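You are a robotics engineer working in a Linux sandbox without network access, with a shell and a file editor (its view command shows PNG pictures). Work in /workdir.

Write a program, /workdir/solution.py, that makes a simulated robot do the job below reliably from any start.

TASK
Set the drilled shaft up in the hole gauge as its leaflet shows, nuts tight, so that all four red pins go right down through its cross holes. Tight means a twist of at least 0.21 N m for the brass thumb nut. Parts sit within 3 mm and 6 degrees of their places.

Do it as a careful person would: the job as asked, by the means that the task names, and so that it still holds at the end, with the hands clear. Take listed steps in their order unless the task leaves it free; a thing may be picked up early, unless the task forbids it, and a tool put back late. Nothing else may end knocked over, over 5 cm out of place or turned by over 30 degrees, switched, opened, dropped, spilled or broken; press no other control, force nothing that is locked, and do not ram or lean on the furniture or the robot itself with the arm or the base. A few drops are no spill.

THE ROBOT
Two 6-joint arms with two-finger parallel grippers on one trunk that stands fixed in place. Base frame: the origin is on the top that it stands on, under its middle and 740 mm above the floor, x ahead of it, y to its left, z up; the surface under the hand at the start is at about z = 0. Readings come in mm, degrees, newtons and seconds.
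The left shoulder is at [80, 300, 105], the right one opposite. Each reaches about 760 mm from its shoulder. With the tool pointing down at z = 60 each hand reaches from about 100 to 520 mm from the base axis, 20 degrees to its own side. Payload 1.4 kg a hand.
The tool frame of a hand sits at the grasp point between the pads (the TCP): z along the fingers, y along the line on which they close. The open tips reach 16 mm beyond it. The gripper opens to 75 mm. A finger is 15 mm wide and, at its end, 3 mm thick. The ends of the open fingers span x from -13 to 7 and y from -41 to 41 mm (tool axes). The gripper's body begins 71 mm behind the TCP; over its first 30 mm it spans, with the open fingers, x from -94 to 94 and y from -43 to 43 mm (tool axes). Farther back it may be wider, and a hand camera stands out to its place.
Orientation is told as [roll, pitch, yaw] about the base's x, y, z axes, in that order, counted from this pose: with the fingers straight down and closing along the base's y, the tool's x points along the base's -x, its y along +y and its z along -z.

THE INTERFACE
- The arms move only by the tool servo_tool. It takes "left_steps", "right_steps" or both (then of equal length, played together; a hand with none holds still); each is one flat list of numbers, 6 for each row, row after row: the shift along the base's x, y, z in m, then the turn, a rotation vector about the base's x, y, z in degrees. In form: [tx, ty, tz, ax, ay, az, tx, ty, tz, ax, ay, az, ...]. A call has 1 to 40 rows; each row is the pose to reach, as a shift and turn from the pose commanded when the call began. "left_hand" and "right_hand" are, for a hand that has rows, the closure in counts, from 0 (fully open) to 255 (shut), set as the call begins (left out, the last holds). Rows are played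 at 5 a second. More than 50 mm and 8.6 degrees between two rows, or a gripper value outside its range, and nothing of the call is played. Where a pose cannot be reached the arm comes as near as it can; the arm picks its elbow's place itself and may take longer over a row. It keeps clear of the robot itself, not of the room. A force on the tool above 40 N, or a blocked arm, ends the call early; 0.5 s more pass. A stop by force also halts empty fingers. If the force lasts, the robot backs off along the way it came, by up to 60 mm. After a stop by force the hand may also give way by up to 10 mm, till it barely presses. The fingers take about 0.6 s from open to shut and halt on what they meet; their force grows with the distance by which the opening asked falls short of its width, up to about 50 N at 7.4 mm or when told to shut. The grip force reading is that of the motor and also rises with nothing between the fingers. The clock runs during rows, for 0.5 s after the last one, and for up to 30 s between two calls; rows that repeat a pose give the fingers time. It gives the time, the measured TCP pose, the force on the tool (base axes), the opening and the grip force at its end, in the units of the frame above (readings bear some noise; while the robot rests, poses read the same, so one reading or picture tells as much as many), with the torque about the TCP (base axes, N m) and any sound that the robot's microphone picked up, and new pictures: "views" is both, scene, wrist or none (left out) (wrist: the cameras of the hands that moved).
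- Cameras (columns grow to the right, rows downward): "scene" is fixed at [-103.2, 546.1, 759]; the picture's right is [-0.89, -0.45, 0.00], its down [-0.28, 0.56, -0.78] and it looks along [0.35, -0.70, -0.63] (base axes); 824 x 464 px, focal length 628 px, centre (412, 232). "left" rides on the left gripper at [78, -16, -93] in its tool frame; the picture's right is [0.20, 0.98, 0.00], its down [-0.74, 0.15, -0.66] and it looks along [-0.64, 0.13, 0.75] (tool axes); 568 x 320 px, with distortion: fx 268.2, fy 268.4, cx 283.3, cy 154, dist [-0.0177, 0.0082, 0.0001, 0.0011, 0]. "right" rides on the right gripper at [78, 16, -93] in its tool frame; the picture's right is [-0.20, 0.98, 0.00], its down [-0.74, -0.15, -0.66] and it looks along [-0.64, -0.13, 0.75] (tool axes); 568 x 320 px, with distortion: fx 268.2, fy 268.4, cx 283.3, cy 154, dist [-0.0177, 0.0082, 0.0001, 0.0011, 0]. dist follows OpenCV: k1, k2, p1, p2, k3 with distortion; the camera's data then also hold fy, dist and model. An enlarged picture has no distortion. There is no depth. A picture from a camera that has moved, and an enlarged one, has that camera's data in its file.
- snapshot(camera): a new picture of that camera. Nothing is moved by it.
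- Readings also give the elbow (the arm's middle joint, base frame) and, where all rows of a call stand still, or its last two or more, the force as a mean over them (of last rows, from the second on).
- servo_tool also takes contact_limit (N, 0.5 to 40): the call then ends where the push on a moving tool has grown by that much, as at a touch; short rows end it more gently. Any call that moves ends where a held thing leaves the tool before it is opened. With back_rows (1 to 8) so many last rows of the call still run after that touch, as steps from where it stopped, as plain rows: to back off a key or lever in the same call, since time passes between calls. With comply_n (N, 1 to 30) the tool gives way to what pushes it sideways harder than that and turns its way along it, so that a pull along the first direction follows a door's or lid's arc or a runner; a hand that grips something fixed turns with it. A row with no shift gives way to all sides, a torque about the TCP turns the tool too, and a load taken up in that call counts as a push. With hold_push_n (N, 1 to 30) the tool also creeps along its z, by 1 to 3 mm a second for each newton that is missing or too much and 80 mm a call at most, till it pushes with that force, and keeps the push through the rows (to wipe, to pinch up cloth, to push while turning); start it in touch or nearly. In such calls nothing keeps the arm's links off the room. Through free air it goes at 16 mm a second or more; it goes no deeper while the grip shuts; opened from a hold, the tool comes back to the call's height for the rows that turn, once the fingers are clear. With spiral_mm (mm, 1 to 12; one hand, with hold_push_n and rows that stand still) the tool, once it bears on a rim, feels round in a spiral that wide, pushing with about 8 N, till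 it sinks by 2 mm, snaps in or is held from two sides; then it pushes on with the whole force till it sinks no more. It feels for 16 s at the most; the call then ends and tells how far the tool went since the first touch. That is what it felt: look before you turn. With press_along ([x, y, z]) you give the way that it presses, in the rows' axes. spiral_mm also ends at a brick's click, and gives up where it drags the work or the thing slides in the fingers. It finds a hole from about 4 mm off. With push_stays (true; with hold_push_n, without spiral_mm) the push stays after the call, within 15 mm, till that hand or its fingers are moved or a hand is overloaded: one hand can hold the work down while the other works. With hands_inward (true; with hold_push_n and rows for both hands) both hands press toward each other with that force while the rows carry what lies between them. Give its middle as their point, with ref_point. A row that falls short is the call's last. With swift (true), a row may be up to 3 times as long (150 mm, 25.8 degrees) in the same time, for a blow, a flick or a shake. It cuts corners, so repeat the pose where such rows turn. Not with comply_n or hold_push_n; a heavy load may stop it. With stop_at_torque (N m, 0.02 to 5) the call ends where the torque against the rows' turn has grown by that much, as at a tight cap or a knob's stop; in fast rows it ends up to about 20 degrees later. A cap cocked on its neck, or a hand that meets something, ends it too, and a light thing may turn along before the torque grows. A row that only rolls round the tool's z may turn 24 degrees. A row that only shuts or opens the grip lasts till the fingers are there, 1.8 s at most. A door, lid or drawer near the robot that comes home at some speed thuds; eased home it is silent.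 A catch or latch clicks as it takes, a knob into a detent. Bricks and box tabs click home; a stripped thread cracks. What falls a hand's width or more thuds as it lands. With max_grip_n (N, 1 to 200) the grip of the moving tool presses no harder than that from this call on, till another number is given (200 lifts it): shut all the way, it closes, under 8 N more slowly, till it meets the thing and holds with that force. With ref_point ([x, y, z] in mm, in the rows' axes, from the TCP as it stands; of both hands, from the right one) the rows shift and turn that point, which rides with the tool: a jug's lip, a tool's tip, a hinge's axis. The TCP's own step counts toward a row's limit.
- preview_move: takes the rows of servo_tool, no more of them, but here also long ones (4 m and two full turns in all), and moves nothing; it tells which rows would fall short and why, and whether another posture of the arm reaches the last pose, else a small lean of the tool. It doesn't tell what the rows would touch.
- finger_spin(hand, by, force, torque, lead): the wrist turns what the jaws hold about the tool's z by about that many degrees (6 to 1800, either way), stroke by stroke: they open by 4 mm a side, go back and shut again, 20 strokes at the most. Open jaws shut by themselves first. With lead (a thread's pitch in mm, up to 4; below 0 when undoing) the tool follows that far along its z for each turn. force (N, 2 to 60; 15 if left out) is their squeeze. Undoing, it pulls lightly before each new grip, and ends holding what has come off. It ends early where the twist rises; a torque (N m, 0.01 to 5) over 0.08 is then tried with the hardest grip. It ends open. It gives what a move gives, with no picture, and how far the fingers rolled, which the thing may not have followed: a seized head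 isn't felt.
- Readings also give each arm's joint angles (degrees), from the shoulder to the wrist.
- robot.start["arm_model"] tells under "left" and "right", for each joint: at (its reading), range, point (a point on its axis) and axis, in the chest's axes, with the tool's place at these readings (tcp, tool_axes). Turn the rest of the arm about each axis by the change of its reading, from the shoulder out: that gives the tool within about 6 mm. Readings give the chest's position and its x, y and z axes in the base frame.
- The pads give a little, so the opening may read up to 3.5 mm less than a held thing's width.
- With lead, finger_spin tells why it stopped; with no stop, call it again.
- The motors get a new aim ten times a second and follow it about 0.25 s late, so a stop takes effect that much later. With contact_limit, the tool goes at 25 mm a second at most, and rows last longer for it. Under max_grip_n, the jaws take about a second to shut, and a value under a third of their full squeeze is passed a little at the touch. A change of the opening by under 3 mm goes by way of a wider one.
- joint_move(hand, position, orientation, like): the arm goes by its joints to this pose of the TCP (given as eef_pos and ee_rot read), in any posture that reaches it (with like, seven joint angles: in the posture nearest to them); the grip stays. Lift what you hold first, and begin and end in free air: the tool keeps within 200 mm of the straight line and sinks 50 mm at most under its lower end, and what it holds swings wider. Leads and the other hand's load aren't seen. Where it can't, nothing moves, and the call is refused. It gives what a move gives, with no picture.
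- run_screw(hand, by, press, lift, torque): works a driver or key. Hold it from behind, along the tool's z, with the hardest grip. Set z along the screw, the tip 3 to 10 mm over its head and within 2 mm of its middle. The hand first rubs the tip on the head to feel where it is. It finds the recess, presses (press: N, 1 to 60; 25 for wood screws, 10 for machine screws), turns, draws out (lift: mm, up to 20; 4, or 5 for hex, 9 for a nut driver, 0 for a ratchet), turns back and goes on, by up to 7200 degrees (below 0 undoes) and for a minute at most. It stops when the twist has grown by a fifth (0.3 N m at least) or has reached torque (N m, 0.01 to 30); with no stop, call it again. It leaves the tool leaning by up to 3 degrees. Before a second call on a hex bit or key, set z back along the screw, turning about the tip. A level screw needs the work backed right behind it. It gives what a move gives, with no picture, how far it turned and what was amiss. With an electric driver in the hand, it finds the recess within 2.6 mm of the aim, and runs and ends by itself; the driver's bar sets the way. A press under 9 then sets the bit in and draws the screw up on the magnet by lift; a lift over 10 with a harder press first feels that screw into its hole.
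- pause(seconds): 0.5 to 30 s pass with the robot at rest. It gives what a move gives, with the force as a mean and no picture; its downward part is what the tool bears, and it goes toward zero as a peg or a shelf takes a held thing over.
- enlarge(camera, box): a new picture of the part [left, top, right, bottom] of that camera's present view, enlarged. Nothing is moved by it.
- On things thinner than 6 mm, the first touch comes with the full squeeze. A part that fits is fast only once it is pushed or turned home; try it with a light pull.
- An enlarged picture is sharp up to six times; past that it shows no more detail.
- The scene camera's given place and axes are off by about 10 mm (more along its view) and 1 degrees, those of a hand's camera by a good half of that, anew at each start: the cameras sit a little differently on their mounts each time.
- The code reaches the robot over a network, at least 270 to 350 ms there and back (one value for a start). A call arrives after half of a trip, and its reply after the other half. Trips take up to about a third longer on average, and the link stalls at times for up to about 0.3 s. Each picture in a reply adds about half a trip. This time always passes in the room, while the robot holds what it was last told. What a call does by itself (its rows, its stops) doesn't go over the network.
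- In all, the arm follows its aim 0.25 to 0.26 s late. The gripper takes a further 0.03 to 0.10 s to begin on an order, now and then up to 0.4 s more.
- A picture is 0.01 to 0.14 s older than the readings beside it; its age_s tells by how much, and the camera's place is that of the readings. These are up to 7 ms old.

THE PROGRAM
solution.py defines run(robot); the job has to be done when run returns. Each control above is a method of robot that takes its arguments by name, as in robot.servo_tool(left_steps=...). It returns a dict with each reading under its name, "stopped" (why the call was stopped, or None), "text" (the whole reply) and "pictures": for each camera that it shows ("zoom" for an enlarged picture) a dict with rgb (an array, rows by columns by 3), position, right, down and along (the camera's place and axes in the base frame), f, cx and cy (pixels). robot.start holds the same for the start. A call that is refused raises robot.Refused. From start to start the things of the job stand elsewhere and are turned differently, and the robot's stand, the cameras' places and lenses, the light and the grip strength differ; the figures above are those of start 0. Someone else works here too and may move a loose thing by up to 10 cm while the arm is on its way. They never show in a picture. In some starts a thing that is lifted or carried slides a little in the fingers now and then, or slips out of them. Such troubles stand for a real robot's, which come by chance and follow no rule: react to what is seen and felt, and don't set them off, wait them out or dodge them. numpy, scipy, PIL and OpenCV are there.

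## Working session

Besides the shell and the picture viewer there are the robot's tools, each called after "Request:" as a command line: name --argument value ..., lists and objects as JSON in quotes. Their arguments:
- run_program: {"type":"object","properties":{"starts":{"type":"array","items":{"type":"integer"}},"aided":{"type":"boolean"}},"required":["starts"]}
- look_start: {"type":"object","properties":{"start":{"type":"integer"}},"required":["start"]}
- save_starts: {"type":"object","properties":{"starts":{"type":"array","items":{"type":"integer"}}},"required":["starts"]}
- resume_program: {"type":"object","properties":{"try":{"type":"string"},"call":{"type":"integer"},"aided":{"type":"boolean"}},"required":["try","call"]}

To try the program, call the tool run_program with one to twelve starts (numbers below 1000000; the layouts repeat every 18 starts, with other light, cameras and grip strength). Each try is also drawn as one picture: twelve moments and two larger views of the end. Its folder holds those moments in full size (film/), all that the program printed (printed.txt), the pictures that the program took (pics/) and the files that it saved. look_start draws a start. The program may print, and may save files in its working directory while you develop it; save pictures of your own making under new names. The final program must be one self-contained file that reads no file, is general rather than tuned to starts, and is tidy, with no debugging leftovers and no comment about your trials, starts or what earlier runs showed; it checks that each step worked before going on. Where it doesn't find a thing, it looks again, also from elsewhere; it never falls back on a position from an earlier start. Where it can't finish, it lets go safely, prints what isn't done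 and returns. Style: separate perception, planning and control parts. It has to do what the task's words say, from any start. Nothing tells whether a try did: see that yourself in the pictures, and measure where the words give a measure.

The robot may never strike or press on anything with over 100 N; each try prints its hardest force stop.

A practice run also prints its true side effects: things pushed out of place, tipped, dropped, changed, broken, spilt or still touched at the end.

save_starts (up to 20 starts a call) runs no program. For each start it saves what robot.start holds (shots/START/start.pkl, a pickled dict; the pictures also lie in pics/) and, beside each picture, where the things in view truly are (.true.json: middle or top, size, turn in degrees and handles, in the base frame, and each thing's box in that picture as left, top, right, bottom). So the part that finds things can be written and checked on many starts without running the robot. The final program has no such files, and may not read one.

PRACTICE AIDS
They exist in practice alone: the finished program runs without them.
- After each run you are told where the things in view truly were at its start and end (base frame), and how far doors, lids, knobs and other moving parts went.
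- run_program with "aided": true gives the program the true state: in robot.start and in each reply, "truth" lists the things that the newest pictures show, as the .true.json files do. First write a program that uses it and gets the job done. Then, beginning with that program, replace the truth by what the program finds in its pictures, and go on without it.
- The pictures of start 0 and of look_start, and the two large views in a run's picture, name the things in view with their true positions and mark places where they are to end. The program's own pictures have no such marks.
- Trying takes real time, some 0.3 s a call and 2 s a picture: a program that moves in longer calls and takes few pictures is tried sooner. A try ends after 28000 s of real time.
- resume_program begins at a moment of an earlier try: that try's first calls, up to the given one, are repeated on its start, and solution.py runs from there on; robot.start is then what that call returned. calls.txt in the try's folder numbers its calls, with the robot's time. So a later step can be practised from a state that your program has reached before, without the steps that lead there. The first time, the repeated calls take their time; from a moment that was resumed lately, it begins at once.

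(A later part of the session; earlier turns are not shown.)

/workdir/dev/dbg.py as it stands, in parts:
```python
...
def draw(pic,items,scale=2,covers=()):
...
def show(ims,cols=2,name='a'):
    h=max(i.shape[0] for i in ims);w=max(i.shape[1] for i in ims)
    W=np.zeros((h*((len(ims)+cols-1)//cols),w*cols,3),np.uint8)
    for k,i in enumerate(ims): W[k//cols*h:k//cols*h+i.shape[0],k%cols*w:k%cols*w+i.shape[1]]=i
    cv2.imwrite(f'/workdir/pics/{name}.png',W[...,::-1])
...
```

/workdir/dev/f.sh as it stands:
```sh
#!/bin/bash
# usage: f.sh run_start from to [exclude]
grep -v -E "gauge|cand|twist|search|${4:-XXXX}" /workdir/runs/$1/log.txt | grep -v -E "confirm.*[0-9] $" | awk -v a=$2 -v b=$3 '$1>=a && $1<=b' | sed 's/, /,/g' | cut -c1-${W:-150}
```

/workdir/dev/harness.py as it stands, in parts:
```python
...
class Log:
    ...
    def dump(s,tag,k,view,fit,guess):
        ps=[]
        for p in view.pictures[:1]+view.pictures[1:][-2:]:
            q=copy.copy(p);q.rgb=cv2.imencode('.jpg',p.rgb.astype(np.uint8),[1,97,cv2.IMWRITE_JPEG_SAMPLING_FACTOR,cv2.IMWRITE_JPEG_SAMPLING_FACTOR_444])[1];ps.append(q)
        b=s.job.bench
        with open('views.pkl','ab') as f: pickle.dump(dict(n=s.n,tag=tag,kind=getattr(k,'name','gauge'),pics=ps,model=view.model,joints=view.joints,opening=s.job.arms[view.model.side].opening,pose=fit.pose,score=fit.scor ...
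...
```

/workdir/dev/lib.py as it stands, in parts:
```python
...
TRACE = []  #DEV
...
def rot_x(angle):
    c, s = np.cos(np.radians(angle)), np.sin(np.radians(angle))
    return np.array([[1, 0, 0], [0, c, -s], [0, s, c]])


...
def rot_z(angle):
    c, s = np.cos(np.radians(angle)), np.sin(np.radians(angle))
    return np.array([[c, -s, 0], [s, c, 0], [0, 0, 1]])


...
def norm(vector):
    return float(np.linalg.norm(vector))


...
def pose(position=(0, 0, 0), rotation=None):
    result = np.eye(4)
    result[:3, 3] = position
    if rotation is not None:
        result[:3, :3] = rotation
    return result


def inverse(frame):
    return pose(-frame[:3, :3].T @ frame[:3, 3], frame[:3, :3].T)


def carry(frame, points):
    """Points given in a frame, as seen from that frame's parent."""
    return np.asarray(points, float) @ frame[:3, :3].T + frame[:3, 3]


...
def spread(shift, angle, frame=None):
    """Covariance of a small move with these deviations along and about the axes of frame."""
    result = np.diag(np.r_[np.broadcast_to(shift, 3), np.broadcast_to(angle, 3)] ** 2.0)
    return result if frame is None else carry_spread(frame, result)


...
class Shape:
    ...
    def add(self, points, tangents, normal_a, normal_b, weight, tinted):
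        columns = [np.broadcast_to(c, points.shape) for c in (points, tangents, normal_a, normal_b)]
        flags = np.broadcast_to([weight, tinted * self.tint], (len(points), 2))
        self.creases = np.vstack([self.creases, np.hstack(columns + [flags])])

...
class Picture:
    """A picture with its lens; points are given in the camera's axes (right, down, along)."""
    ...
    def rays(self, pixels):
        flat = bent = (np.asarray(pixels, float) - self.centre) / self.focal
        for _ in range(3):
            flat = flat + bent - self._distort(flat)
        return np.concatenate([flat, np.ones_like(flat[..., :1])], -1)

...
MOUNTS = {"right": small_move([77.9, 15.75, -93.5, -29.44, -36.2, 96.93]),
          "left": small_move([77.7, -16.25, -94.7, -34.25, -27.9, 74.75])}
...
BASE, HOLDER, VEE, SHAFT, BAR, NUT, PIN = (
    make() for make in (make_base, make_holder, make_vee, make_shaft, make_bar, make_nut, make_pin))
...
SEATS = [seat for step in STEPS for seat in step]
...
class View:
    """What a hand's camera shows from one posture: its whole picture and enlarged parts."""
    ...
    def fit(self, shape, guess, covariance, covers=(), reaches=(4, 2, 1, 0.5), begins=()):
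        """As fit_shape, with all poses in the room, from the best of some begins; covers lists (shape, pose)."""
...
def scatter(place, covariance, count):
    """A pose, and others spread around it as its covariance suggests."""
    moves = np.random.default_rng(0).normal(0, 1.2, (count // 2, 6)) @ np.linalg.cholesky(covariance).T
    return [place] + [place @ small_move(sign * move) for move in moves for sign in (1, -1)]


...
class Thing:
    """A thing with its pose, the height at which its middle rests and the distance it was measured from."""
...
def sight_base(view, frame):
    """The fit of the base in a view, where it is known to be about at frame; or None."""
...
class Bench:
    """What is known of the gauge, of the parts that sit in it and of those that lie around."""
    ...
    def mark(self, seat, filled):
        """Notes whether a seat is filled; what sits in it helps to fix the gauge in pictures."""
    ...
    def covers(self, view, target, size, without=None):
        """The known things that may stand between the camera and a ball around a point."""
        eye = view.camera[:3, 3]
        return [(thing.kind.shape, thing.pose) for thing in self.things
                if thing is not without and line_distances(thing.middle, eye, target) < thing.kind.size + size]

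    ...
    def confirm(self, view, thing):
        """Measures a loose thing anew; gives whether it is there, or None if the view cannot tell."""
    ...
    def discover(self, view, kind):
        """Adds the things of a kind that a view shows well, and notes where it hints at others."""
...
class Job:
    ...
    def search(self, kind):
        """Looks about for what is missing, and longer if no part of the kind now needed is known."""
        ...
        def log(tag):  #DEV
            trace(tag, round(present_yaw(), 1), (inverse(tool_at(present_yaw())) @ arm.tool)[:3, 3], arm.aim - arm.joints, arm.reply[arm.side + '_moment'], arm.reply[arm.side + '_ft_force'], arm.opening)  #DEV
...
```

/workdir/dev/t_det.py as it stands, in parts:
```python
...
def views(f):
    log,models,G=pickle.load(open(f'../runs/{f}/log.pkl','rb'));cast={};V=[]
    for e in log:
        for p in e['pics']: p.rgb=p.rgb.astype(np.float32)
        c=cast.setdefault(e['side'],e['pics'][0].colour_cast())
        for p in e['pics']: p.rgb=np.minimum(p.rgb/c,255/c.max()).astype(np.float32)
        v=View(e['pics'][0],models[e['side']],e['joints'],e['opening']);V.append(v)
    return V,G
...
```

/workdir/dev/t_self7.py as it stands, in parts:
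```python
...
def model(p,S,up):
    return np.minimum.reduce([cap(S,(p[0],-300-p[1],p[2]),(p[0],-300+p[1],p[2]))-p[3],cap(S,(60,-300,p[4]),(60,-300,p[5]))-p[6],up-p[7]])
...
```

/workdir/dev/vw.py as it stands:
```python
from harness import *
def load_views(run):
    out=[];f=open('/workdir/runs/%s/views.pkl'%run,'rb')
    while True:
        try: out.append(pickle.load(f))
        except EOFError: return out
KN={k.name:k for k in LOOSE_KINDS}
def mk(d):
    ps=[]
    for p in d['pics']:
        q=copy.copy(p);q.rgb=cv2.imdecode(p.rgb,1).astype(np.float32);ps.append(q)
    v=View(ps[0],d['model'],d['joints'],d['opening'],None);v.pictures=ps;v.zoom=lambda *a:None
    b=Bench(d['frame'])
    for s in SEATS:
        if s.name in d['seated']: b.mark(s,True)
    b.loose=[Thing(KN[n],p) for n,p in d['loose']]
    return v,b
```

```bash
cd /workdir/dev; cat > t_nflip.py <<'EOF'
from vw import *
import glob,sys
FL=pose(23*Z,rot_x(180))
rows=[];keep=[]
for r in sorted(glob.glob('/workdir/runs/0[123]*/views.pkl')):
    run=r.split('/')[-2]
    if run<'018': continue
    try: V=load_views(run)
    except Exception as e: print(run,e);continue
    last={}
    for d in V:
        if d['kind']!='thumb nut' or d['tag'] not in('confirm','at grip','load','check'): continue
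        if d['tag'] in('load','check') and d['n']-last.get(d['tag'],-99)<(8 if d['tag']=='load' else 30): continue
        last[d['tag']]=d['n'];d['run']=run
        keep.append(d)
pickle.dump(keep,open('nutviews.pkl','wb'));print(len(keep))
EOF
time python3 t_nflip.py; ls -la nutviews.pkl; cat ../runs/035_start137/pics/229_zoom.json; cat ../runs/035_start137/pics/228_right.json; cat dbg.py
```

```text
580
-rw-r--r-- 1 agent agent 73823638 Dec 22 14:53 nutviews.pkl
{"position": [160.2, -301.9, 137.3], "right": [-0.6703, 0.74, 0.0549], "down": [0.4741, 0.3701, 0.7989], "along": [0.5709, 0.5616, -0.5989], "f": 1076.0, "cx": 271.5, "cy": 439.2, "age_s": 0.027}{"position": [160.2, -301.8, 137.3], "right": [-0.6705, 0.7399, 0.0548], "down": [0.4739, 0.3703, 0.799], "along": [0.5709, 0.5617, -0.5989], "f": 268.2, "cx": 283.3, "cy": 154.0, "fy": 268.4, "dist": [-0.0177, 0.0082, 0.0001, 0.0011, 0], "model": "radial", "age_s": 0.029}from lib import *
import pickle,json,glob
np.set_printoptions(precision=2,suppress=True,linewidth=180)
def draw(pic,items,scale=2,covers=()):
    im=cv2.resize(pic.rgb.astype(np.uint8),None,fx=scale,fy=scale,interpolation=cv2.INTER_CUBIC)
    for it in items:
        sh,T=it[:2]; col=it[2] if len(it)>2 else (255,0,255)
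        eye=inverse(T)[:3,3];e=sh.edges_from(eye);P=carry(T,e[:,:3]);f=~sh.hides(eye,e[:,:3],-.3)&(P[:,2]>10)
        for c,cp,m in covers:
            b=inverse(cp);f&=~c.hides(b[:3,3],carry(b,P),m)
        for u in (pic.project(P[f])+.5)*scale-.5:
            cv2.circle(im,(int(u[0]*16),int(u[1]*16)),12,col,-1,cv2.LINE_AA,4)
    return im
def show(ims,cols=2,name='a'):
    h=max(i.shape[0] for i in ims);w=max(i.shape[1] for i in ims)
    W=np.zeros((h*((len(ims)+cols-1)//cols),w*cols,3),np.uint8)
    for k,i in enumerate(ims): W[k//cols*h:k//cols*h+i.shape[0],k%cols*w:k%cols*w+i.shape[1]]=i
    cv2.imwrite(f'/workdir/pics/{name}.png',W[...,::-1])
def readpose(d,h): return pose(d[h+'_eef_pos'],Rotation.from_euler('xyz',d[h+'_ee_rot'],degrees=True).as_matrix()@DOWN)
def readq(d,h): return np.array(d[h+'_joint angles'])[[0,1,3,4,5,6]]
def bundle(build,par,free,obs,iters=4,reach=(2,1,.6,.5),psig=None,verbose=True):
    """obs: list of dict(T,guess,cov,pics,covers,arg)"""
    par=dict(par);par0=dict(par)
    for it in range(iters):
        n=len(free);A=np.diag([1/(psig or {}).get(k,5.)**2 for k in free]);b=-A@np.array([par[k]-par0[k] for k in free]);sc=[];cache={}
        for o in obs:
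            arg=o.get('arg')
            if arg not in cache: cache[arg]=(build(par,arg),[build({**par,k:par[k]+1e-4},arg) for k in free])
            sh,shs=cache[arg]
            f=fit_shape(sh,o['guess'],o['cov'],o['pics'],o.get('covers',()),reach,begin=o['T']);o['T']=f.pose;o['fit']=f;sc.append(f.score)
            m=EdgeMatches(sh,f.pose,o['pics'],o.get('covers',()),reach[-1]*(2 if it<iters-2 else 1))
            if m.count<6: continue
            now,J=m.linearise(f.pose);w=np.maximum(.4*m.spans,.8);r,bel=m.weigh(now,w);W=m.weights*bel/w**2
            eye=inverse(f.pose)[:3,3];e0=sh.edges_from(eye)
            D=[]
            for s2 in shs:
                e1=s2.edges_from(eye)
                D.append(np.sum(J[:,:3]*(e1-e0)[m.indices,:3],1)/1e-4 if len(e1)==len(e0) else np.zeros(len(J)))
            D=np.array(D).T;P=np.linalg.inv(o['cov'])
            H=J.T@(J*W[:,None])+P;g=J.T@(W*r)-P@as_move(inverse(o['guess'])@f.pose);B=D.T@(J*W[:,None])
            A+=D.T@(D*W[:,None])-B@np.linalg.solve(H,B.T);b+=D.T@(W*r)-B@np.linalg.solve(H,g)
        d=np.linalg.solve(A,b)
        for k,x in zip(free,d): par[k]+=float(x)
    if verbose: print('score %.2f'%np.mean(sc),' '.join('%s=%.2f(%.2f)'%(k,par[k],s) for k,s in zip(free,np.sqrt(np.diag(np.linalg.inv(A))))))
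    return par
real	0m7.236s
user	0m2.151s
sys	0m1.622s
```

```bash
cd /workdir/dev; cat > pv.py <<'EOF'
from vw import *
from PIL import Image
class FM:
    def __init__(s,side,cam): s.side=side;s.mount=MOUNTS[side];s.cam=cam
    def camera(s,j): return s.cam
def pic(run,name):
    d=json.load(open(f'/workdir/runs/{run}/pics/{name}.json'));d['rgb']=np.array(Image.open(f'/workdir/runs/{run}/pics/{name}.png').convert('RGB'));return d
def pview(run,whole,zooms,opening):
    d=pic(run,whole);R=np.array([d['right'],d['down'],d['along']]).T;u,_,v=np.linalg.svd(R)
    v=View(Picture(d),FM(whole.split('_')[1],pose(d['position'],u@v)),None,opening,None)
    v.pictures+=[Picture(pic(run,z)) for z in zooms];v.zoom=lambda *a:None
    return v
def at_pixel(v,px,width_px,size):
    p=v.pictures[-1];r=p.rays(np.array(px,float));return carry(v.camera,r*p.focal[0]*size/width_px)
EOF
cat > t_nf2.py <<'EOF'
from pv import *
FL=pose(23*Z,rot_x(180));run='035_start137'
S=1/.55
cases=[('223_right','225_zoom',75,(158,92),103),('228_right','229_zoom',50,(159,83),108),('231_right','232_zoom',50,(151,88),145),('234_right','236_zoom',29,(159,88),110),
('237_right','238_zoom',29,(157,85),110),('245_right','246_zoom',29,(157,85),110),('250_right','251_zoom',29,(157,85),110),('254_right','255_zoom',50,(150,88),110),('256_right','257_zoom',75,(156,85),118),('259_left','261_zoom',48,(150,85),110),('263_left','264_zoom',48,(150,85),110),('271_left','272_zoom',48,(150,85),110)]
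ims=[];out=[]
for w,z,o,px,wd in cases:
    v=pview(run,w,[z],o);c=at_pixel(v,np.array(px)*S,wd*S,29.7)
    g=pose(c-11.5*Z);cov=spread(3,8,pose(11.5*Z))
    f=v.fit(NUT.shape,g,cov,(),(4,2,1,.6),scatter(g,cov,20))
    cov=spread(1,3,pose(11.5*Z))
    o_=v.fit(NUT.shape,f.pose@FL,cov,(),(2,1,.6))
    print(z,'up s%.2f u%.1f v%.2f'%(f.score,f.support,f.seen),'flip s%.2f u%.1f v%.2f'%(o_.score,o_.support,o_.seen),'ratio %.2f'%(o_.merit/f.merit),f.pose[:3,2].round(2),o_.pose[:3,2].round(2))
    b=inverse(v.camera);ims+=[draw(v.pictures[-1],[(NUT.shape,b@x.pose)],.55) for x in (f,o_)];out.append((v,f.pose))
show(ims,4)
EOF
python3 t_nf2.py
cat > t_nf3.py <<'EOF'
from pv import *
FL=pose(23*Z,rot_x(180));rows=[]
for i,d in enumerate(pickle.load(open('nutviews.pkl','rb'))):
    v,b=mk(d);P=d['pose'];c=carry(P,11.5*Z)
    b.loose=[t for t in b.loose if not(t.kind is NUT and norm(t.heart-c)<15)]
    cv=b.covers(v,c,20) if d['tag']!='check' else []
    f=[v.fit(NUT.shape,p,spread(1,3,pose(11.5*Z)),cv,(2,1,0.6)) for p in (P,P@FL)]
    rows.append((d['run'],d['n'],d['tag'],i,P[2,2],norm(c-v.camera[:3,3]),f[0].score,f[1].score,f[0].support,f[1].support,f[1].merit/max(f[0].merit,1e-6)))
for tag in('confirm','at grip','load','check'):
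  for up in (-1,0,1):
    R=[r for r in rows if r[2]==tag and (np.sign(r[4]) if abs(r[4])>.9 else 0)==up and r[5]<250]
    if not R: continue
    ds=np.array([r[7]-r[6] for r in R]);du=np.array([r[10] for r in R])
    print(tag,up,len(R),'score',np.percentile([r[6] for r in R],[0,10,50,90]).round(2),'dscore',np.percentile(ds,[0,10,50,90,99,100]).round(2),'ratio',np.percentile(du,[0,10,50,90,99,100]).round(2))
    for r in sorted(R,key=lambda r:r[6]-r[7])[:3]: print('   ',r[:4],np.round(r[4:],2))
EOF
python3 t_nf3.py
```

```text
225_zoom up s0.81 u75.0 v1.00 flip s0.92 u110.4 v1.00 ratio 1.68 [-0.05 -0.07  1.  ] [ 0.05  0.02 -1.  ]
229_zoom up s0.94 u92.4 v1.00 flip s0.97 u119.3 v1.00 ratio 1.32 [0.01 0.02 1.  ] [-0.02 -0.01 -1.  ]
232_zoom up s0.83 u85.5 v1.00 flip s0.88 u102.2 v1.00 ratio 1.28 [0.03 0.04 1.  ] [-0.02 -0.03 -1.  ]
236_zoom up s0.85 u73.2 v0.83 flip s0.93 u90.0 v0.84 ratio 1.34 [0.04 0.03 1.  ] [-0.02  0.   -1.  ]
238_zoom up s0.83 u70.4 v0.81 flip s0.86 u83.8 v0.83 ratio 1.24 [ 0.05 -0.06  1.  ] [-0.02  0.07 -1.  ]
246_zoom up s0.87 u71.9 v0.81 flip s0.92 u88.4 v0.83 ratio 1.30 [-0.04 -0.01  1.  ] [ 0.03  0.04 -1.  ]
251_zoom up s0.87 u70.5 v0.79 flip s0.90 u86.5 v0.83 ratio 1.28 [-0.04 -0.02  1.  ] [ 0.04  0.05 -1.  ]
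255_zoom up s0.60 u59.3 v1.00 flip s0.61 u72.4 v1.00 ratio 1.24 [ 0.17 -0.03  0.98] [-0.19  0.03 -0.98]
257_zoom up s0.82 u78.6 v1.00 flip s0.83 u100.5 v1.00 ratio 1.29 [0.15 0.05 0.99] [-0.16 -0.05 -0.98]
261_zoom up s0.75 u72.3 v1.00 flip s0.74 u90.0 v1.00 ratio 1.23 [ 0.2  -0.11  0.97] [-0.23  0.11 -0.97]
264_zoom up s0.69 u67.3 v1.00 flip s0.70 u86.3 v1.00 ratio 1.30 [ 0.2  -0.16  0.97] [-0.21  0.18 -0.96]
272_zoom up s0.71 u68.6 v1.00 flip s0.69 u84.1 v1.00 ratio 1.19 [ 0.2  -0.12  0.97] [-0.22  0.12 -0.97]
confirm 0 1 score [0.97 0.97 0.97 0.97] dscore [-0.19 -0.19 -0.19 -0.19 -0.19 -0.19] ratio [0.79 0.79 0.79 0.79 0.79 0.79]
    ('030_start57', 198, 'confirm', 241) [  0.84 167.56   0.97   0.78  69.9   68.76   0.79]
confirm 1 109 score [0.   0.88 0.95 0.98] dscore [-0.25 -0.24 -0.22 -0.13  0.    0.  ] ratio [0.   0.68 0.73 0.92 1.01 1.04]
    ('022_start41', 154, 'confirm', 113) [  1.   180.31   0.     0.     0.     0.     0.  ]
    ('027_start44', 143, 'confirm', 153) [  1.   168.42   0.     0.     0.     0.     0.  ]
    ('032_start76', 129, 'confirm', 256) [  1.   161.43   0.     0.     0.     0.     0.  ]
at grip 0 1 score [1. 1. 1. 1.] dscore [-0.26 -0.26 -0.26 -0.26 -0.26 -0.26] ratio [0.68 0.68 0.68 0.68 0.68 0.68]
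    ('030_start57', 199, 'at grip', 242) [  0.85 126.41   1.     0.73  92.61  85.5    0.68]
at grip 1 135 score [0.01 0.95 0.98 0.99] dscore [-0.28 -0.25 -0.21 -0.13 -0.04  0.01] ratio [0.54 0.6  0.76 0.94 1.02 6.82]
    ('032_start77', 129, 'at grip', 266) [  1.   124.55   0.01   0.02   0.72   2.12   6.82]
    ('020_start42', 120, 'at grip', 20) [  1.   123.4    0.03   0.02   2.49   2.4    0.74]
    ('034_start127', 177, 'at grip', 557) [  1.   124.78   0.98   0.88  94.83 107.55   1.02]
load 0 1 score [0.95 0.95 0.95 0.95] dscore [-0.3 -0.3 -0.3 -0.3 -0.3 -0.3] ratio [0.64 0.64 0.64 0.64 0.64 0.64]
    ('030_start57', 200, 'load', 243) [  0.85 125.8    0.95   0.65  63.09  59.08   0.64]
load 1 193 score [0.92 0.95 0.98 0.99] dscore [-0.4  -0.36 -0.32 -0.22 -0.16 -0.09] ratio [0.37 0.45 0.57 0.84 0.97 1.01]
    ('027_start55', 178, 'load', 220) [  0.99 147.78   0.93   0.84  71.2   78.23   1.  ]
    ('034_start116', 191, 'load', 473) [  1.   138.89   0.96   0.82  61.31  72.55   1.01]
    ('020_start49', 103, 'load', 58) [  1.   129.4    0.98   0.81  61.59  71.66   0.97]
check 1 132 score [0.89 0.95 0.98 0.99] dscore [-0.27 -0.25 -0.23 -0.16 -0.11 -0.1 ] ratio [0.65 0.69 0.73 0.89 0.99 1.01]
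    ('021_start38', 55, 'check', 73) [  1.   169.33   0.95   0.85  92.97 104.59   1.01]
    ('034_start120', 156, 'check', 525) [  1.   162.99   0.93   0.83  90.62 101.66   1.  ]
    ('033_start112', 163, 'check', 416) [  1.   155.43   0.97   0.85  93.86 103.76   0.97]
```

View /workdir/pics/a.png

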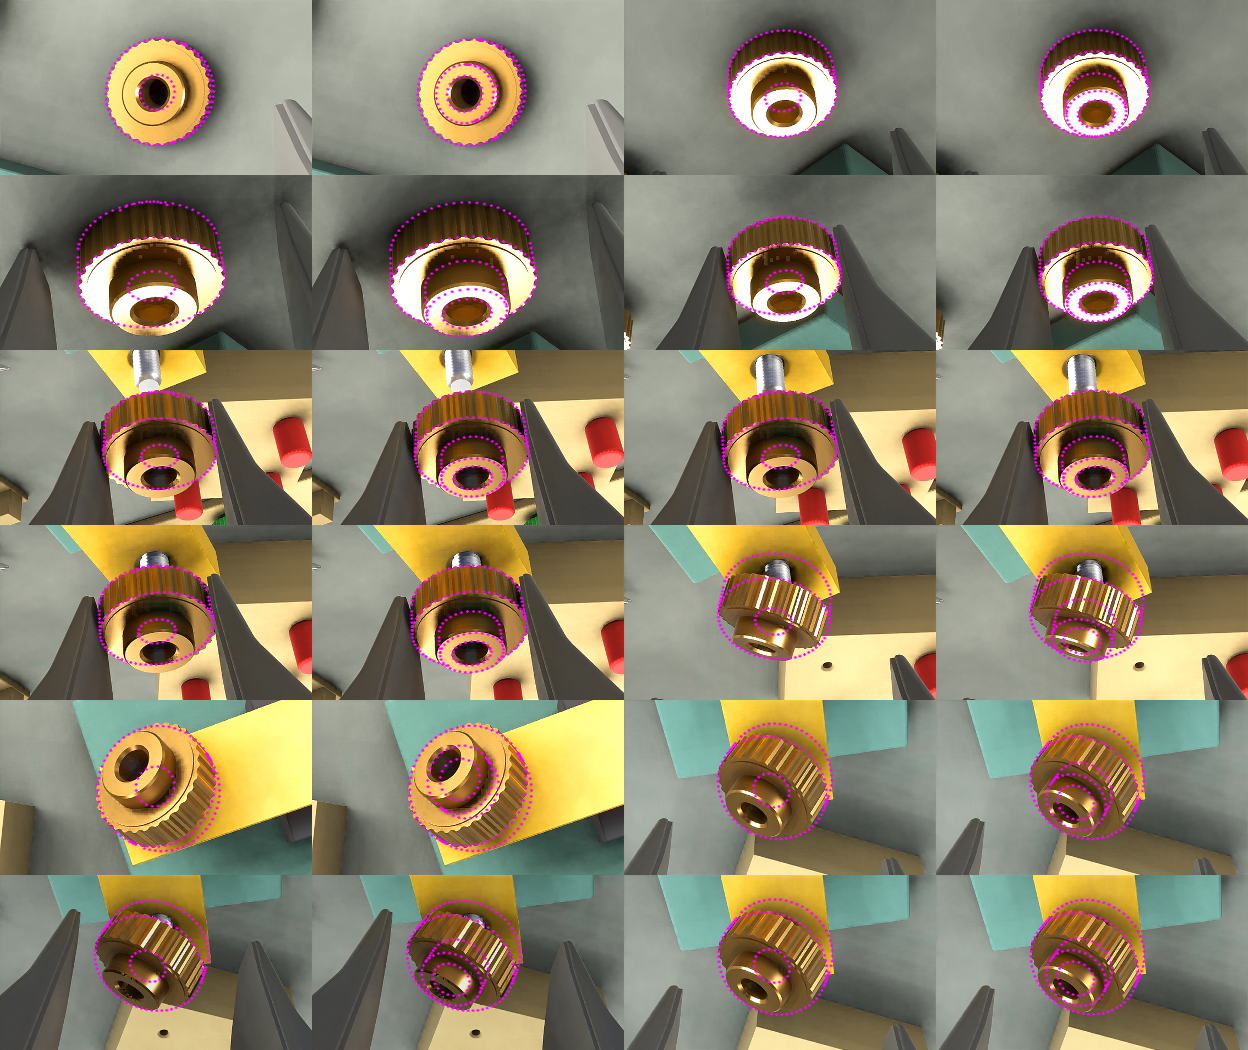

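```bash
cd /workdir/dev; cat > t_nf4.py <<'EOF'
import re,glob,numpy as np,pickle
R=[];first=[]
for f in sorted(glob.glob('/workdir/runs/0[23]*/log.txt')):
    run=f.split('/')[-2];prev=None
    for l in open(f):
        m=re.search(r'check thumb nut s([\d.]+) v([\d.]+) \[([-\d.]+), ([-\d.]+)\] #(\d+)',l)
        if 'MOVE' in l: prev=None
        if m:
            R.append((run,)+tuple(map(float,m.groups())))
            if prev is None: first.append(R[-1])
            prev=1
A=np.array([r[1:] for r in R]);print(len(A))
for k,n in enumerate(['score','seen','aside','height']): print(n,np.percentile(A[:,k],[0,.1,1,10,50,90,99,99.9,100]).round(2))
print('low score',sorted(R,key=lambda r:r[1])[:14])
print('aside',sorted(R,key=lambda r:-r[3])[:10])
F=np.array([r[1:] for r in first]);print('first h',len(F),np.percentile(F[:,3],[0,1,10,50,90,99,100]))
rows=[r for r in pickle.load(open('flip.pkl','rb')) if r[4]<250 and r[5]>.4 and (r[2]=='check' or (abs(r[3])<.7 and r[2]!='load'))]
g=lambda r:r[6]-r[5]+.5*np.log(max(r[6]*r[8],1e-6)/(r[5]*r[7]))
for r in sorted(rows,key=g)[-16:]: print(r[:3],np.round(r[3:],2),'%.2f'%g(r),r[6]>r[5]-.03 and r[6]*r[8]>1.2*r[5]*r[7])
EOF
python3 t_nf4.py; grep -h TROUBLE ../runs/0[23]*/log.txt | sed -E 's/^ *[0-9]+ //; s/row [0-9]+//; s/(left|right)/H/g; s/ [1-4] / /; s/\[.*//' | cut -c1-110 | sort | uniq -c | sort -rn
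```

```text
0
     64 TROUBLE view the H arm finds no free way
     27 TROUBLE emulated slip
     22 TROUBLE the H arm was stopped in  (H hand): the held thing H the tool; the commanded pose is now the measured 
     14 TROUBLE the fingers do not get round the bar
      8 TROUBLE view the H arm fell short of a pose
      6 TROUBLE the H arm fell short of a pose
      6 TROUBLE no hand can bring in the pin
      5 TROUBLE the thumb nut does not go into its seat
      5 TROUBLE the fingers do not get round the pin
      3 TROUBLE the vee block does not go into its seat
      2 TROUBLE the thumb nut is not seen between the fingers
      2 TROUBLE the shaft is not seen between the fingers
      2 TROUBLE the fingers do not get round the shaft
      2 TROUBLE the fingers did not close on the pin
      1 TROUBLE the vee block cannot be lined up
      1 TROUBLE the shaft is not seen in the hand
      1 TROUBLE the shaft cannot be lined up
      1 TROUBLE the pin is not seen between the fingers
      1 TROUBLE the fingers do not get round the vee block
      1 TROUBLE the fingers did not close on the shaft
      1 TROUBLE the bar is not seen between the fingers
      1 TROUBLE a move was refused:  steps farther than a row can; nothing movedTraceback (most recent call last):
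  File "/workdir/dev/t_nf4.py", line 13, in <module>
    for k,n in enumerate(['score','seen','aside','height']): print(n,np.percentile(A[:,k],[0,.1,1,10,50,90,99,99.9,100]).round(2))
                                                                                   ~^^^^^
IndexError: too many indices for array: array is 1-dimensional, but 2 were indexed
```

```bash
cd /workdir/dev; grep "check thumb" ../runs/034_start119/log.txt | head -3; sed -i 's/v(\[\\d.\]+) \\\[/v([\\d.]+) +\\[/' t_nf4.py; python3 t_nf4.py; W=170 ./f.sh 034_start119 719 910 "gauge|load"
```

```text
 471     check thumb nut s0.99 v1.00  [0.5, 7.6] #121
 476     check thumb nut s0.99 v1.00  [0.6, 6.8] #123
 484     check thumb nut s1.00 v1.00  [0.4, 6.9] #125
1740
score [0.11 0.12 0.27 0.93 0.98 0.99 1.   1.   1.  ]
seen [0.99 1.   1.   1.   1.   1.   1.   1.   1.  ]
aside [0.  0.1 0.1 0.2 0.5 1.  1.4 1.8 2.2]
height [-10.8   -9.08  -1.     0.2    3.9    7.4    8.8    9.7   10.5 ]
low score [('033_start103', 0.11, 1.0, 0.2, 4.5, 1026.0), ('033_start103', 0.11, 1.0, 0.2, 8.1, 3126.0), ('033_start103', 0.12, 1.0, 0.3, 5.2, 1940.0), ('033_start103', 0.12, 1.0, 0.3, 3.9, 3808.0), ('033_start103', 0.13, 1.0, 0.5, 5.3, 4411.0), ('033_start103', 0.13, 1.0, 0.3, 9.5, 4923.0), ('030_start58', 0.14, 1.0, 0.1, 4.4, 183.0), ('033_start103', 0.14, 1.0, 0.5, 10.5, 2671.0), ('033_start103', 0.14, 1.0, 0.2, 4.6, 2673.0), ('033_start103', 0.15, 1.0, 0.6, -1.7, 4925.0), ('033_start103', 0.16, 1.0, 0.3, -1.0, 5353.0), ('033_start103', 0.17, 1.0, 0.3, 4.6, 5355.0), ('033_start103', 0.2, 1.0, 0.1, -6.5, 3124.0), ('030_start60', 0.22, 1.0, 1.3, 0.9, 341.0)]
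aside [('030_start58', 0.41, 1.0, 2.2, 9.5, 181.0), ('020_start45', 0.99, 1.0, 1.8, 7.4, 300.0), ('034_start118', 0.94, 1.0, 1.8, 4.7, 136.0), ('020_start45', 0.99, 1.0, 1.6, 5.7, 306.0), ('020_start49', 0.94, 1.0, 1.6, 9.7, 161.0), ('020_start49', 0.98, 1.0, 1.6, 9.1, 163.0), ('020_start49', 0.97, 1.0, 1.6, 3.3, 189.0), ('020_start51', 1.0, 1.0, 1.6, 9.4, 395.0), ('020_start51', 1.0, 1.0, 1.6, 7.1, 401.0), ('020_start38', 1.0, 1.0, 1.5, 5.7, 143.0)]
first h 113 [-9.3   -8.76   6.42   7.4    8.3    9.264  9.4  ]
('032_start80', 293, 'check') [  1.   176.06   0.9    0.75  82.22  91.13   0.83   1.  ] -0.20 False
('027_start43', 309, 'check') [  1.   175.48   0.84   0.71  72.64  83.59   0.77   1.  ] -0.16 False
('032_start76', 270, 'check') [  1.   166.25   0.86   0.72  69.71  81.66   0.73   0.95] -0.15 False
('030_start52', 444, 'check') [  1.   166.73   0.77   0.69  76.25  77.14   0.84   1.  ] -0.13 False
('027_start47', 407, 'check') [  1.   168.78   0.85   0.72  69.66  82.47   0.73   0.95] -0.12 False
('030_start57', 398, 'check') [  1.   182.22   0.85   0.74  67.49  82.33   0.7    0.93] -0.09 False
('027_start43', 287, 'check') [  1.   175.78   0.79   0.7   69.2   83.74   0.76   1.  ] -0.06 False
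('032_start80', 274, 'check') [  1.   177.19   0.64   0.62  58.19  64.81   0.78   0.92] 0.01 False
('032_start78', 303, 'check') [  1.   175.96   0.95   0.95  83.23 113.38   1.     1.  ] 0.16 True
('032_start78', 257, 'check') [  1.   170.59   0.86   0.87  78.5  106.91   0.81   1.  ] 0.17 True
('032_start78', 29, 'confirm') [1.0000e-02 2.1146e+02 5.4000e-01 6.8000e-01 3.9540e+01 4.6680e+01
 6.1000e-01 5.9000e-01] 0.35 True
('032_start78', 240, 'at grip') [  0.   128.88   0.79   0.94  84.71 114.97   1.     1.  ] 0.39 True
('032_start78', 239, 'confirm') [1.0000e-02 1.6999e+02 7.4000e-01 9.3000e-01 8.3430e+01 1.1413e+02
 1.0000e+00 1.0000e+00] 0.47 True
('032_start78', 209, 'confirm') [ -0.   187.5    0.67   0.93  79.24 103.92   1.     1.  ] 0.56 True
('032_start78', 211, 'at grip') [ -0.   145.3    0.69   0.96  83.36 107.76   1.     1.  ] 0.57 True
('032_start78', 210, 'at grip') [ -0.   146.74   0.68   0.96  83.3  107.9    1.     1.  ] 0.57 True
 719     check thumb nut s0.95 v1.00  [0.6,0.6] #161
 719 MOVE call 281 real 1449 thumb nut 2 right c16 from [ 312. -225.   -0.] tilt -15>-15 open 50>50 w30 short 0
 727     confirm thumb nut s0.99 v1.00 [311.8,-226.4,0.3] 178.8 #162
 735     at grip thumb nut s0.99 v1.00  [-1.2,0.4,1.4] #163
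 738 gripped 28.6 29.5
 747   sight thumb nut 2 [[2.5,0.0,31.7],[2.5,-0.2,31.7]] cmd [0.4,0.1,26.5] F [-0.3,-1.0,-0.3] w 28.6
 751   sight thumb nut 2 [[1.0,-3.3,15.3],[0.8,-3.3,15.3]] cmd [0.7,-2.7,15.9] F [-2.2,-1.6,-2.2] w 28.6
 755   sight thumb nut 2 [[0.0,-0.2,16.2],[0.0,-0.1,16.2]] cmd [-0.1,-0.5,16.5] F [-1.6,-1.7,-1.6] w 28.6
 759   sight thumb nut 2 [[-1.4,1.1,12.9],[-1.2,1.1,12.9]] cmd [0.4,0.4,6.5] F [-0.9,-0.7,2.1] w 28.6
 768   sight thumb nut 2 [[-0.3,1.9,12.9],[-0.2,1.6,12.9]] cmd [0.4,0.4,5.5] F [-1.4,-2.1,1.0] w 28.6
 777   sight thumb nut 2 [[-1.7,2.0,12.9],[-1.4,1.8,12.9]] cmd [0.2,0.7,4.5] F [1.5,1.0,1.8] w 28.3
 781   sight thumb nut 2 [[0.1,-2.2,19.6],[0.2,-2.2,19.6]] cmd [-0.3,-1.0,19.1] F [-2.0,-2.7,-2.2] w 28.3
 785   sight thumb nut 2 [[0.3,-1.6,16.9],[0.1,-1.7,16.9]] cmd [-0.3,-1.0,16.5] F [-2.7,-4.4,-2.4] w 28.3
 788   sight thumb nut 2 [[0.6,0.8,18.0],[0.7,0.9,18.0]] cmd [-0.1,0.8,17.3] F [-0.5,-1.4,-1.5] w 28.3
 792   sight thumb nut 2 [[1.0,0.4,17.8],[0.9,0.4,17.8]] cmd [0.3,0.6,17.1] F [-0.4,0.2,-0.9] w 28.3
 796   sight thumb nut 2 [[-1.0,1.2,12.7],[-0.8,1.1,12.7]] cmd [-0.0,-0.2,7.4] F [0.3,-0.6,0.3] w 28.3
 805   sight thumb nut 2 [[-1.2,1.8,12.8],[-0.9,1.6,12.8]] cmd [-0.3,-0.1,5.5] F [-0.4,0.3,2.6] w 28.3
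 814   sight thumb nut 2 [[0.4,0.6,12.8],[0.6,0.5,12.8]] cmd [0.0,0.0,4.8] F [-0.9,-1.8,-0.1] w 28.3
 818   sight thumb nut 2 [[0.5,0.8,19.2],[0.6,0.8,19.2]] cmd [-0.0,0.4,18.7] F [1.4,0.3,-0.4] w 28.3
 822   sight thumb nut 2 [[1.7,-1.7,17.5],[1.6,-1.7,17.5]] cmd [0.7,-1.2,17.0] F [-1.3,-2.7,-2.1] w 28.3
 825   sight thumb nut 2 [[-0.8,0.5,18.9],[-0.8,0.5,18.9]] cmd [-0.9,0.6,17.9] F [0.1,1.0,-0.6] w 28.3
 829   sight thumb nut 2 [[-0.1,-0.7,17.4],[-0.2,-0.7,17.4]] cmd [-0.5,-0.5,17.2] F [-2.4,-2.1,-2.7] w 28.3
 833   sight thumb nut 2 [[-1.0,2.1,12.8],[-0.7,2.0,12.8]] cmd [-0.1,0.2,6.9] F [-0.6,-1.4,0.3] w 28.3
 842   sight thumb nut 2 [[1.3,2.0,12.8],[1.6,1.9,12.8]] cmd [0.7,0.5,5.6] F [-0.8,-3.2,-0.1] w 28.3
 851   sight thumb nut 2 [[0.3,1.8,12.7],[0.7,1.6,12.7]] cmd [-0.0,0.3,4.6] F [-1.2,-0.4,0.7] w 28.3
 855   sight thumb nut 2 [[0.2,0.3,21.6],[0.1,0.2,21.6]] cmd [-0.6,-0.4,18.4] F [0.9,1.7,0.7] w 28.3
 858   sight thumb nut 2 [[-0.0,0.4,17.6],[-0.1,0.4,17.6]] cmd [-0.4,0.4,17.1] F [0.5,1.9,0.6] w 28.3
 862   sight thumb nut 2 [[0.7,-0.3,16.9],[0.7,-0.2,16.9]] cmd [0.1,-0.2,16.7] F [-0.6,-1.1,-1.3] w 28.3
 866   sight thumb nut 2 [[0.1,1.0,12.5],[0.5,0.8,12.5]] cmd [-0.0,0.2,6.7] F [-1.2,-1.1,-0.3] w 28.3
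 875   sight thumb nut 2 [[1.2,0.8,12.3],[1.3,0.7,12.3]] cmd [0.6,1.1,4.7] F [1.0,0.7,1.9] w 28.3
 884   sight thumb nut 2 [[-1.2,0.6,12.4],[-1.1,0.4,12.4]] cmd [-0.9,-0.9,5.0] F [1.4,1.2,2.5] w 28.3
 888   sight thumb nut 2 [[1.4,-0.5,18.6],[1.4,-0.5,18.6]] cmd [0.2,0.6,18.7] F [0.3,1.4,-0.4] w 28.3
 888 TROUBLE the thumb nut 2 does not go into its seat
 909 MOVE call 359 real 1866 thumb nut 2 left c8 from [151. -36.   0.] tilt 0>0 open 50>50 w30 short 0
```

```bash
cd /workdir/dev; cat >> t_nf4.py <<'EOF'
print('mid',[r for r in sorted(R,key=lambda r:r[1]) if .4<r[1]<.87])
EOF
python3 t_nf4.py | tail -1; cat ed.py; grep -n "ON_STUD\|refine_pin" src/*.py; cat src/50_routes.py
```

```text
mid [('030_start58', 0.41, 1.0, 2.2, 9.5, 181.0), ('033_start103', 0.43, 1.0, 1.0, -7.0, 1022.0), ('033_start103', 0.43, 1.0, 1.2, -6.4, 3804.0), ('030_start58', 0.44, 1.0, 0.3, -4.7, 179.0), ('033_start103', 0.44, 1.0, 0.6, -9.3, 1936.0), ('020_start38', 0.85, 1.0, 0.4, 5.6, 238.0), ('020_start38', 0.86, 1.0, 0.4, 5.8, 240.0), ('033_start78', 0.86, 1.0, 0.2, 7.1, 200.0)]
import glob
def sub(old,new,count=1):
    hits=[f for f in glob.glob('/workdir/dev/src/*.py') if old in open(f).read()]
    assert len(hits)==1,(hits,old)
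    s=open(hits[0]).read();assert count==0 or s.count(old)==count,(s.count(old),old)
    open(hits[0],'w').write(s.replace(old,new))
def between(a,b,new):
    hits=[f for f in glob.glob('/workdir/dev/src/*.py') if a in open(f).read()]
    assert len(hits)==1,(hits,a)
    s=open(hits[0]).read();assert s.count(a)==1,a;i=s.index(a);j=s.index(b,i+len(a)) if b else len(s)
    open(hits[0],'w').write(s[:i]+new+s[j:])
src/40_bench.py:90:def refine_pin(view, fit, covers):
src/40_bench.py:265:        return refine_pin(view, fit, covers) if near and thing.kind is PIN and abs(guess[2, 2]) < 0.7 else fit
src/40_bench.py:329:            fit = refine_pin(view, fit, [(self.gauge, frame)])
src/70_job.py:12:ON_STUD = 10.5              # a nut lower than this above its seat has slipped over the stud's end
src/70_job.py:270:        floor = ON_STUD - 2 if seat.kind is NUT else short
src/70_job.py:422:            if nut and misfit(seat, bench.in_gauge(nut))[1] < ON_STUD:


# ======================================================================================
# Planning: free space, routes and viewpoints
# ======================================================================================

MARGIN = 3.0        # kept from the ends of the joints' ranges
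INWARD = 80.0       # turned farther than this by its first joint, an arm comes close to the mast
CLIMB_COST = 0.03   # the clearance that a way must gain for each millimetre that it goes higher
HUB = np.array([-5.0, 100, 70, 90, 0])      # the arm drawn in and high, whatever the first joint's angle
PARK = np.r_[-35, HUB]
FREE_SPOTS = [(0, -0.22, 1), (0, -0.36, 1), (0.5, -0.25, 1), (-0.5, -0.25, 1)]     # lines of sight past the fingers


class Obstacles:
    """The table and boxes with rounded upright edges, each given as (pose, half sizes, radius)."""

    def __init__(self, boxes):
        backs = np.array([inverse(box[0]) for box in boxes])
        self.turns, self.shifts = backs[:, :3, :3].transpose(0, 2, 1), backs[:, None, :3, 3]
        self.radii = np.array([[box[2]] for box in boxes], float)
        self.cores = np.array([[box[1]] for box in boxes], float) - self.radii[..., None] * (1, 1, 0)

    def _distances(self, points, chosen=slice(None)):
        gaps = np.abs(points @ self.turns[chosen] + self.shifts[chosen]) - self.cores[chosen]
        x, y, z = gaps[..., 0], gaps[..., 1], gaps[..., 2]
        flat = np.hypot(np.maximum(x, 0), np.maximum(y, 0)) + np.minimum(np.maximum(x, y), 0) - self.radii[chosen]
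        return np.hypot(np.maximum(flat, 0), np.maximum(z, 0)) + np.minimum(np.maximum(flat, z), 0)

    def gaps(self, spheres, table=0.0):
        """The gaps, up to 40, from the spheres to the table (taken as lying at that height) and to each box."""
        middle = spheres[:, :3].mean(0)
        size = (np.linalg.norm(spheres[:, :3] - middle, axis=1) + spheres[:, 3]).max()
        gaps = self._distances(middle[None])[:, 0] - size
        near = gaps < 40
        if near.any():
            gaps[near] = (self._distances(spheres[:, :3], near) - spheres[:, 3]).min(1)
        return np.minimum(np.r_[(spheres[:, 2] - spheres[:, 3]).min() - table, gaps], 40)

    def clearance(self, spheres, table=0.0):
        return float(self.gaps(spheres, table).min())


def upright_box(low, high, radius=0.0, frame=np.eye(4)):
    low, high = np.array(low, float), np.array(high, float)
    return frame @ pose((low + high) / 2), (high - low) / 2, radius


ROBOT_BOXES = [upright_box((22, -402, 0), (98, -198, 20)), upright_box((22, 198, 0), (98, 402, 20)),
               upright_box((-55, -55, 0), (55, 55, 30), 55)]
UNKNOWN_LAYER = upright_box((60, -900, 0), (480, 900, 60))


def obstacles_of(bench, without=None, extra=()):
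    """The known things, the leaflets behind the gauge, and the other kit to its left unless a thing lies on that."""
    frame = bench.frame
    kit = [upright_box((-900, -130, 0), (-294, 130, 40), 0, frame),
           upright_box((-340, 75, 0), (-302, 115, 100), 0, frame),
           upright_box((-900, -130, 0), (-400, 130, 145), 0, frame)]
    kit = [box for box in kit if not without or Obstacles([box]).clearance(np.r_[without.middle, 0][None], -99) > 5]
    leaflets = upright_box((-900, 0, 0), (300, 30, 330), 0, frame @ pose(186 * Y, rot_x(-25)))
    boxes = [box for thing in bench.things if thing is not without for box in thing.boxes]
    return Obstacles(ROBOT_BOXES + [leaflets] + kit + bench.rest + boxes + list(extra))


def within_range(joints):
    return np.clip(joints, JOINT_LOW + MARGIN - 1, joint_tops(joints) - MARGIN + 1)


def leaning(model, tool):
    """Motor angles for a tool pose, leant outward about the TCP as far as the arm's reach asks.

    The roll, which leaning does not help, may fall a little short.
    """
    axis = unit(np.cross(tool[:3, 3] - model.foot, Z))
    for lean in itertools.chain(np.arange(0, 6, 0.5), range(6, 60, 3)):
        joints = model.joints(pose(tool[:3, 3], turn(lean * axis) @ tool[:3, :3]))
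        if joints is not None and np.all(np.abs(within_range(joints) - joints) <= (0, 0, 0, 0, 0, 3)):
            return within_range(joints)
    return None


def straight(model, start, goal, step=10.0):
    """Motor angles along the straight way between two tool poses; None if it leaves the reach."""
    count = 1 + int(norm(goal[:3, 3] - start[:3, 3]) / step)
    postures = [leaning(model, blend(start, goal, (i + 1) / count)) for i in range(count)]
    return None if any(joints is None for joints in postures) else postures


def arch(model, start, goal, spare_room):
    """The room to spare, and legs of motor angles that go up, across and down no higher than need be."""
    ends = [model.tool(joints) for joints in (start, goal)]
    best, most, merit = [], -np.inf, -np.inf
    for height in (0, 70, 85, 100, 115, 130, 145, 160, 200, 250, 300):
        if merit >= -CLIMB_COST * height:
            break
        climbs = [straight(model, end, shifted(end, (height - end[2, 3]) * Z), 20) if height > end[2, 3] + 5 else []
                  for end in ends]
        if any(climb is None for climb in climbs) or (height and not any(climbs)):
            continue
        up, down = [start] + climbs[0], climbs[1][::-1] + [goal]
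        across = list(np.linspace(up[-1], down[0], 2 + int(np.abs((up[-1] - down[0]) * (3, 3, 3, 2, 2, 1)).max() / 9)))
        spare = min(0, *map(spare_room, up[1:] + across + down[:-1]))
        if spare - CLIMB_COST * height > merit:
            best, most, merit = [leg for leg in (up, across, down) if len(leg) > 1], spare, spare - CLIMB_COST * height
    return most, best


def via_postures(start, goal):
    """High postures by way of which an arm may get from one posture to another; the plainest first."""
    for shoulder, wrist in itertools.product((0, 20), (0, 0.5, 1)):
        for share in (0.5, 0, 1):
            mixed, hub = start + share * (goal - start), np.r_[0, HUB] + shoulder * np.array([0, 1, -1.5, 0.5, 0, 0])
            yield np.r_[np.clip(mixed[0], -90, 70), hub[1:3], (hub + wrist * (mixed - hub))[3:]]


def route(model, start, goal, obstacles, carried):
    """Legs of motor angles to a goal; None if there is no room.

    The way keeps well clear of each obstacle, but for the stretch near an end that is itself close to it.
    """
    ends = np.array([model.tool(joints)[:3, 3] for joints in (start, goal)])
    rooms = np.array([model.gaps(joints, carried, obstacles) for joints in (start, goal)])
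    ample, least = np.r_[14, [25] * (rooms.shape[1] - 1)], np.minimum(rooms.min(0) - 2, 2)

    def spare_room(joints):
        gaps = model.gaps(joints, carried, obstacles)
        distances = np.linalg.norm(ends - model.tool(joints)[:3, 3], axis=1, keepdims=True)
        wanted = np.minimum((rooms + 0.25 * distances).min(0), ample)
        return -np.inf if np.any(gaps < least) else (gaps - wanted).min() + 2

    spare, legs = arch(model, start, goal, spare_room)
    for tried, via in enumerate(via_postures(start, goal)):
        if spare > -6 - tried:
            break
        (first, there), (second, on) = arch(model, start, via, spare_room), arch(model, via, goal, spare_room)
        if min(first, second) > spare:
            spare, legs = min(first, second), there + on
    trace('route', spare, tried + 1)  #DEV
    return legs or None


def viewpoints(model, target, distance, spot=FREE_SPOTS[0]):
    """Motor angles, with the line of sight, that bring a point to a spot of the picture."""
    azimuth = rot_z(heading(target - model.foot))
    for pitch, lean, yaw in itertools.product(range(-60, 31, 15), range(-45, 46, 15), range(-120, 121, 30)):
        rotation = azimuth @ rot_y(pitch) @ rot_x(lean) @ rot_z(yaw) @ DOWN
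        sight = rotation @ model.mount[:3, :3] @ unit(spot)
        if sight[2] < -0.55:
            joints = model.joints(pose(target - distance * sight - rotation @ model.mount[:3, 3], rotation), MARGIN + 2)
            if joints is not None and joints[0] < INWARD:
                yield joints, sight


def best_viewpoint(model, points, distance, obstacles, start, shunned=()):
    """A steep view of all of some points, or else of their middle, along another line than the shunned ones."""
    def cost(candidate):
        joints, sight = candidate
        return (angle_between(sight, -Z) + 0.08 * np.abs(joints - start).sum()
                + 2 * sum(max(0, 35 - angle_between(sight, other)) for other in shunned))

    def shows_all(joints):
        near = carry(inverse(model.tool(joints)), points)
        seen = carry(inverse(model.mount), near)
        in_frame = np.all(np.abs(seen[:, :2]) < seen[:, 2:] * (0.98, 0.53))
        return in_frame and not fingers.hides(model.mount[:3, 3], near, 2).any()

    hand, fingers = hand_spheres(OPEN), finger_cover(OPEN)
    for partly, further, spot in itertools.product((False, True), (0, 40, -40, 100, -80), FREE_SPOTS):
        for joints, sight in sorted(viewpoints(model, np.mean(points, axis=0), distance + further, spot), key=cost):
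            if (partly or shows_all(joints)) and model.room(joints, hand, obstacles) > 20:
                return joints, sight
    return None, None


def varied_viewpoints(model, target, obstacles, start, count):
    """Postures as unlike each other as may be that all show a point, in a short order."""
    hand = hand_spheres(OPEN)
    free = []
    for distance in (210, 290, 370, 450):
        if distance < 300 or len(free) < 12 * count:
            free += [joints for joints, _ in viewpoints(model, target, distance)
                     if abs(joints[4] - 90) < 40 and model.room(joints, hand, obstacles) > 20]
    if len(free) < count:
        return free
    free = np.array(free)
    scaled = free * (2, 1, 1, 1, 1.3, 0.6)
    picked = [int(np.abs(free - start).sum(1).argmin())]
    while len(picked) < count:
        picked.append(int(np.linalg.norm(scaled[:, None] - scaled[picked], axis=2).min(1).argmax()))
    tour = [start]
    while picked:
        picked.sort(key=lambda i: -np.abs(free[i] - tour[-1]).max())
        tour.append(free[picked.pop()])
    return tour[1:]


def next_look(bench, foot):
    """The points to look at next for what is missing."""
    def fresh(points):
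        return 0.4 ** sum(np.linalg.norm((points - point)[..., :2], axis=-1) < 35 for point, _ in bench.looks)

    def handy(points):
        return np.where(np.linalg.norm((points - foot)[..., :2], axis=-1) < 400, 1, 0.5)

    unseen = cv2.GaussianBlur(bench.unseen, (0, 0), 3.5, borderType=cv2.BORDER_CONSTANT)
    worth = unseen * fresh(bench.cells) * handy(bench.cells)
    choices = [(worth.max(), bench.cells.reshape(-1, 1, 3)[worth.argmax()])]
    for merit, kind, outline in bench.hints:
        heart = outline.mean(0)
        if bench.missing(kind) and not bench.taken(heart, kind):
            choices.append((merit * fresh(heart) * handy(heart), outline))
    return max(choices, key=lambda choice: choice[0])[1]
```

```bash
cd /workdir/dev; cat > t_nf5.py <<'EOF'
from pv import *
import lib
run='035_start137'
def tr(tag,*a):
    if tag in('cand','confirm','check'): print('   ',tag,a[0].name,'s%.2f u%.1f v%.2f'%(a[2].score,a[2].support,a[2].seen),a[2].pose[:3,3].round(1),a[2].pose[:3,2].round(2),np.round(a[3],2))
lib.TRACE.append(tr)
F=pose((286.5,-60,0),rot_z(-90));b=Bench(F)
for s in SEATS[:4]: b.mark(s,True)
def cal(v):
    f=sight_base(v,F)
    if f is None:
        cov=spread(10,4,inverse(F)@v.camera);f=v.fit(b.gauge,F,cov,(),(12,6,3,1.5,1),scatter(F,cov,30))
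    f=v.fit(b.gauge,f.pose,spread(3,1),(),(3,1.5,1));print('base',f.score,f.seen)
    v.model.cam=F@inverse(f.pose)@v.model.cam
v=pview(run,'223_right',['225_zoom'],75);cal(v)
b.loose=[Thing(NUT,pose((310,-228,0)))];b.upset.add(NUT);b.strayed.add(NUT)
b.discover(v,NUT);t=b.loose[-1];print(t.pose[:3,3],t.pose[:3,2],t.level)
v=pview(run,'228_right',['229_zoom'],50);cal(v)
print(b.confirm(v,t),t.pose[:3,3],t.pose[:3,2],t.level)
EOF
python3 t_nf5.py
```

```text
base 0.8894297446339392 0.5727830451756832
    cand thumb nut s0.81 u77.4 v1.00 [ 236.5 -217.8   -0.2] [0.01 0.   1.  ] 0.69
    cand thumb nut s0.97 u117.0 v1.00 [ 237.9 -217.2   16.5] [ 0.02 -0.01 -1.  ] 0.69
    cand thumb nut s0.77 u75.9 v1.00 [ 236.  -209.9    5.5] [ 0.02 -0.71  0.7 ] 0.65
    cand thumb nut s0.61 u72.4 v1.00 [ 224.9 -212.5   14.6] [ 0.89 -0.46 -0.01] 0.59
[ 237.87 -217.23   16.48] [ 0.02 -0.01 -1.  ] 8.0
base 0.7342927630197535 0.38857901726427624
    confirm thumb nut s0.97 u118.8 v1.00 [ 237.4 -217.5   16.6] [ 0.02  0.01 -1.  ] 169.7
True [ 237.4  -217.53   16.63] [ 0.02  0.01 -1.  ] 8.0
```

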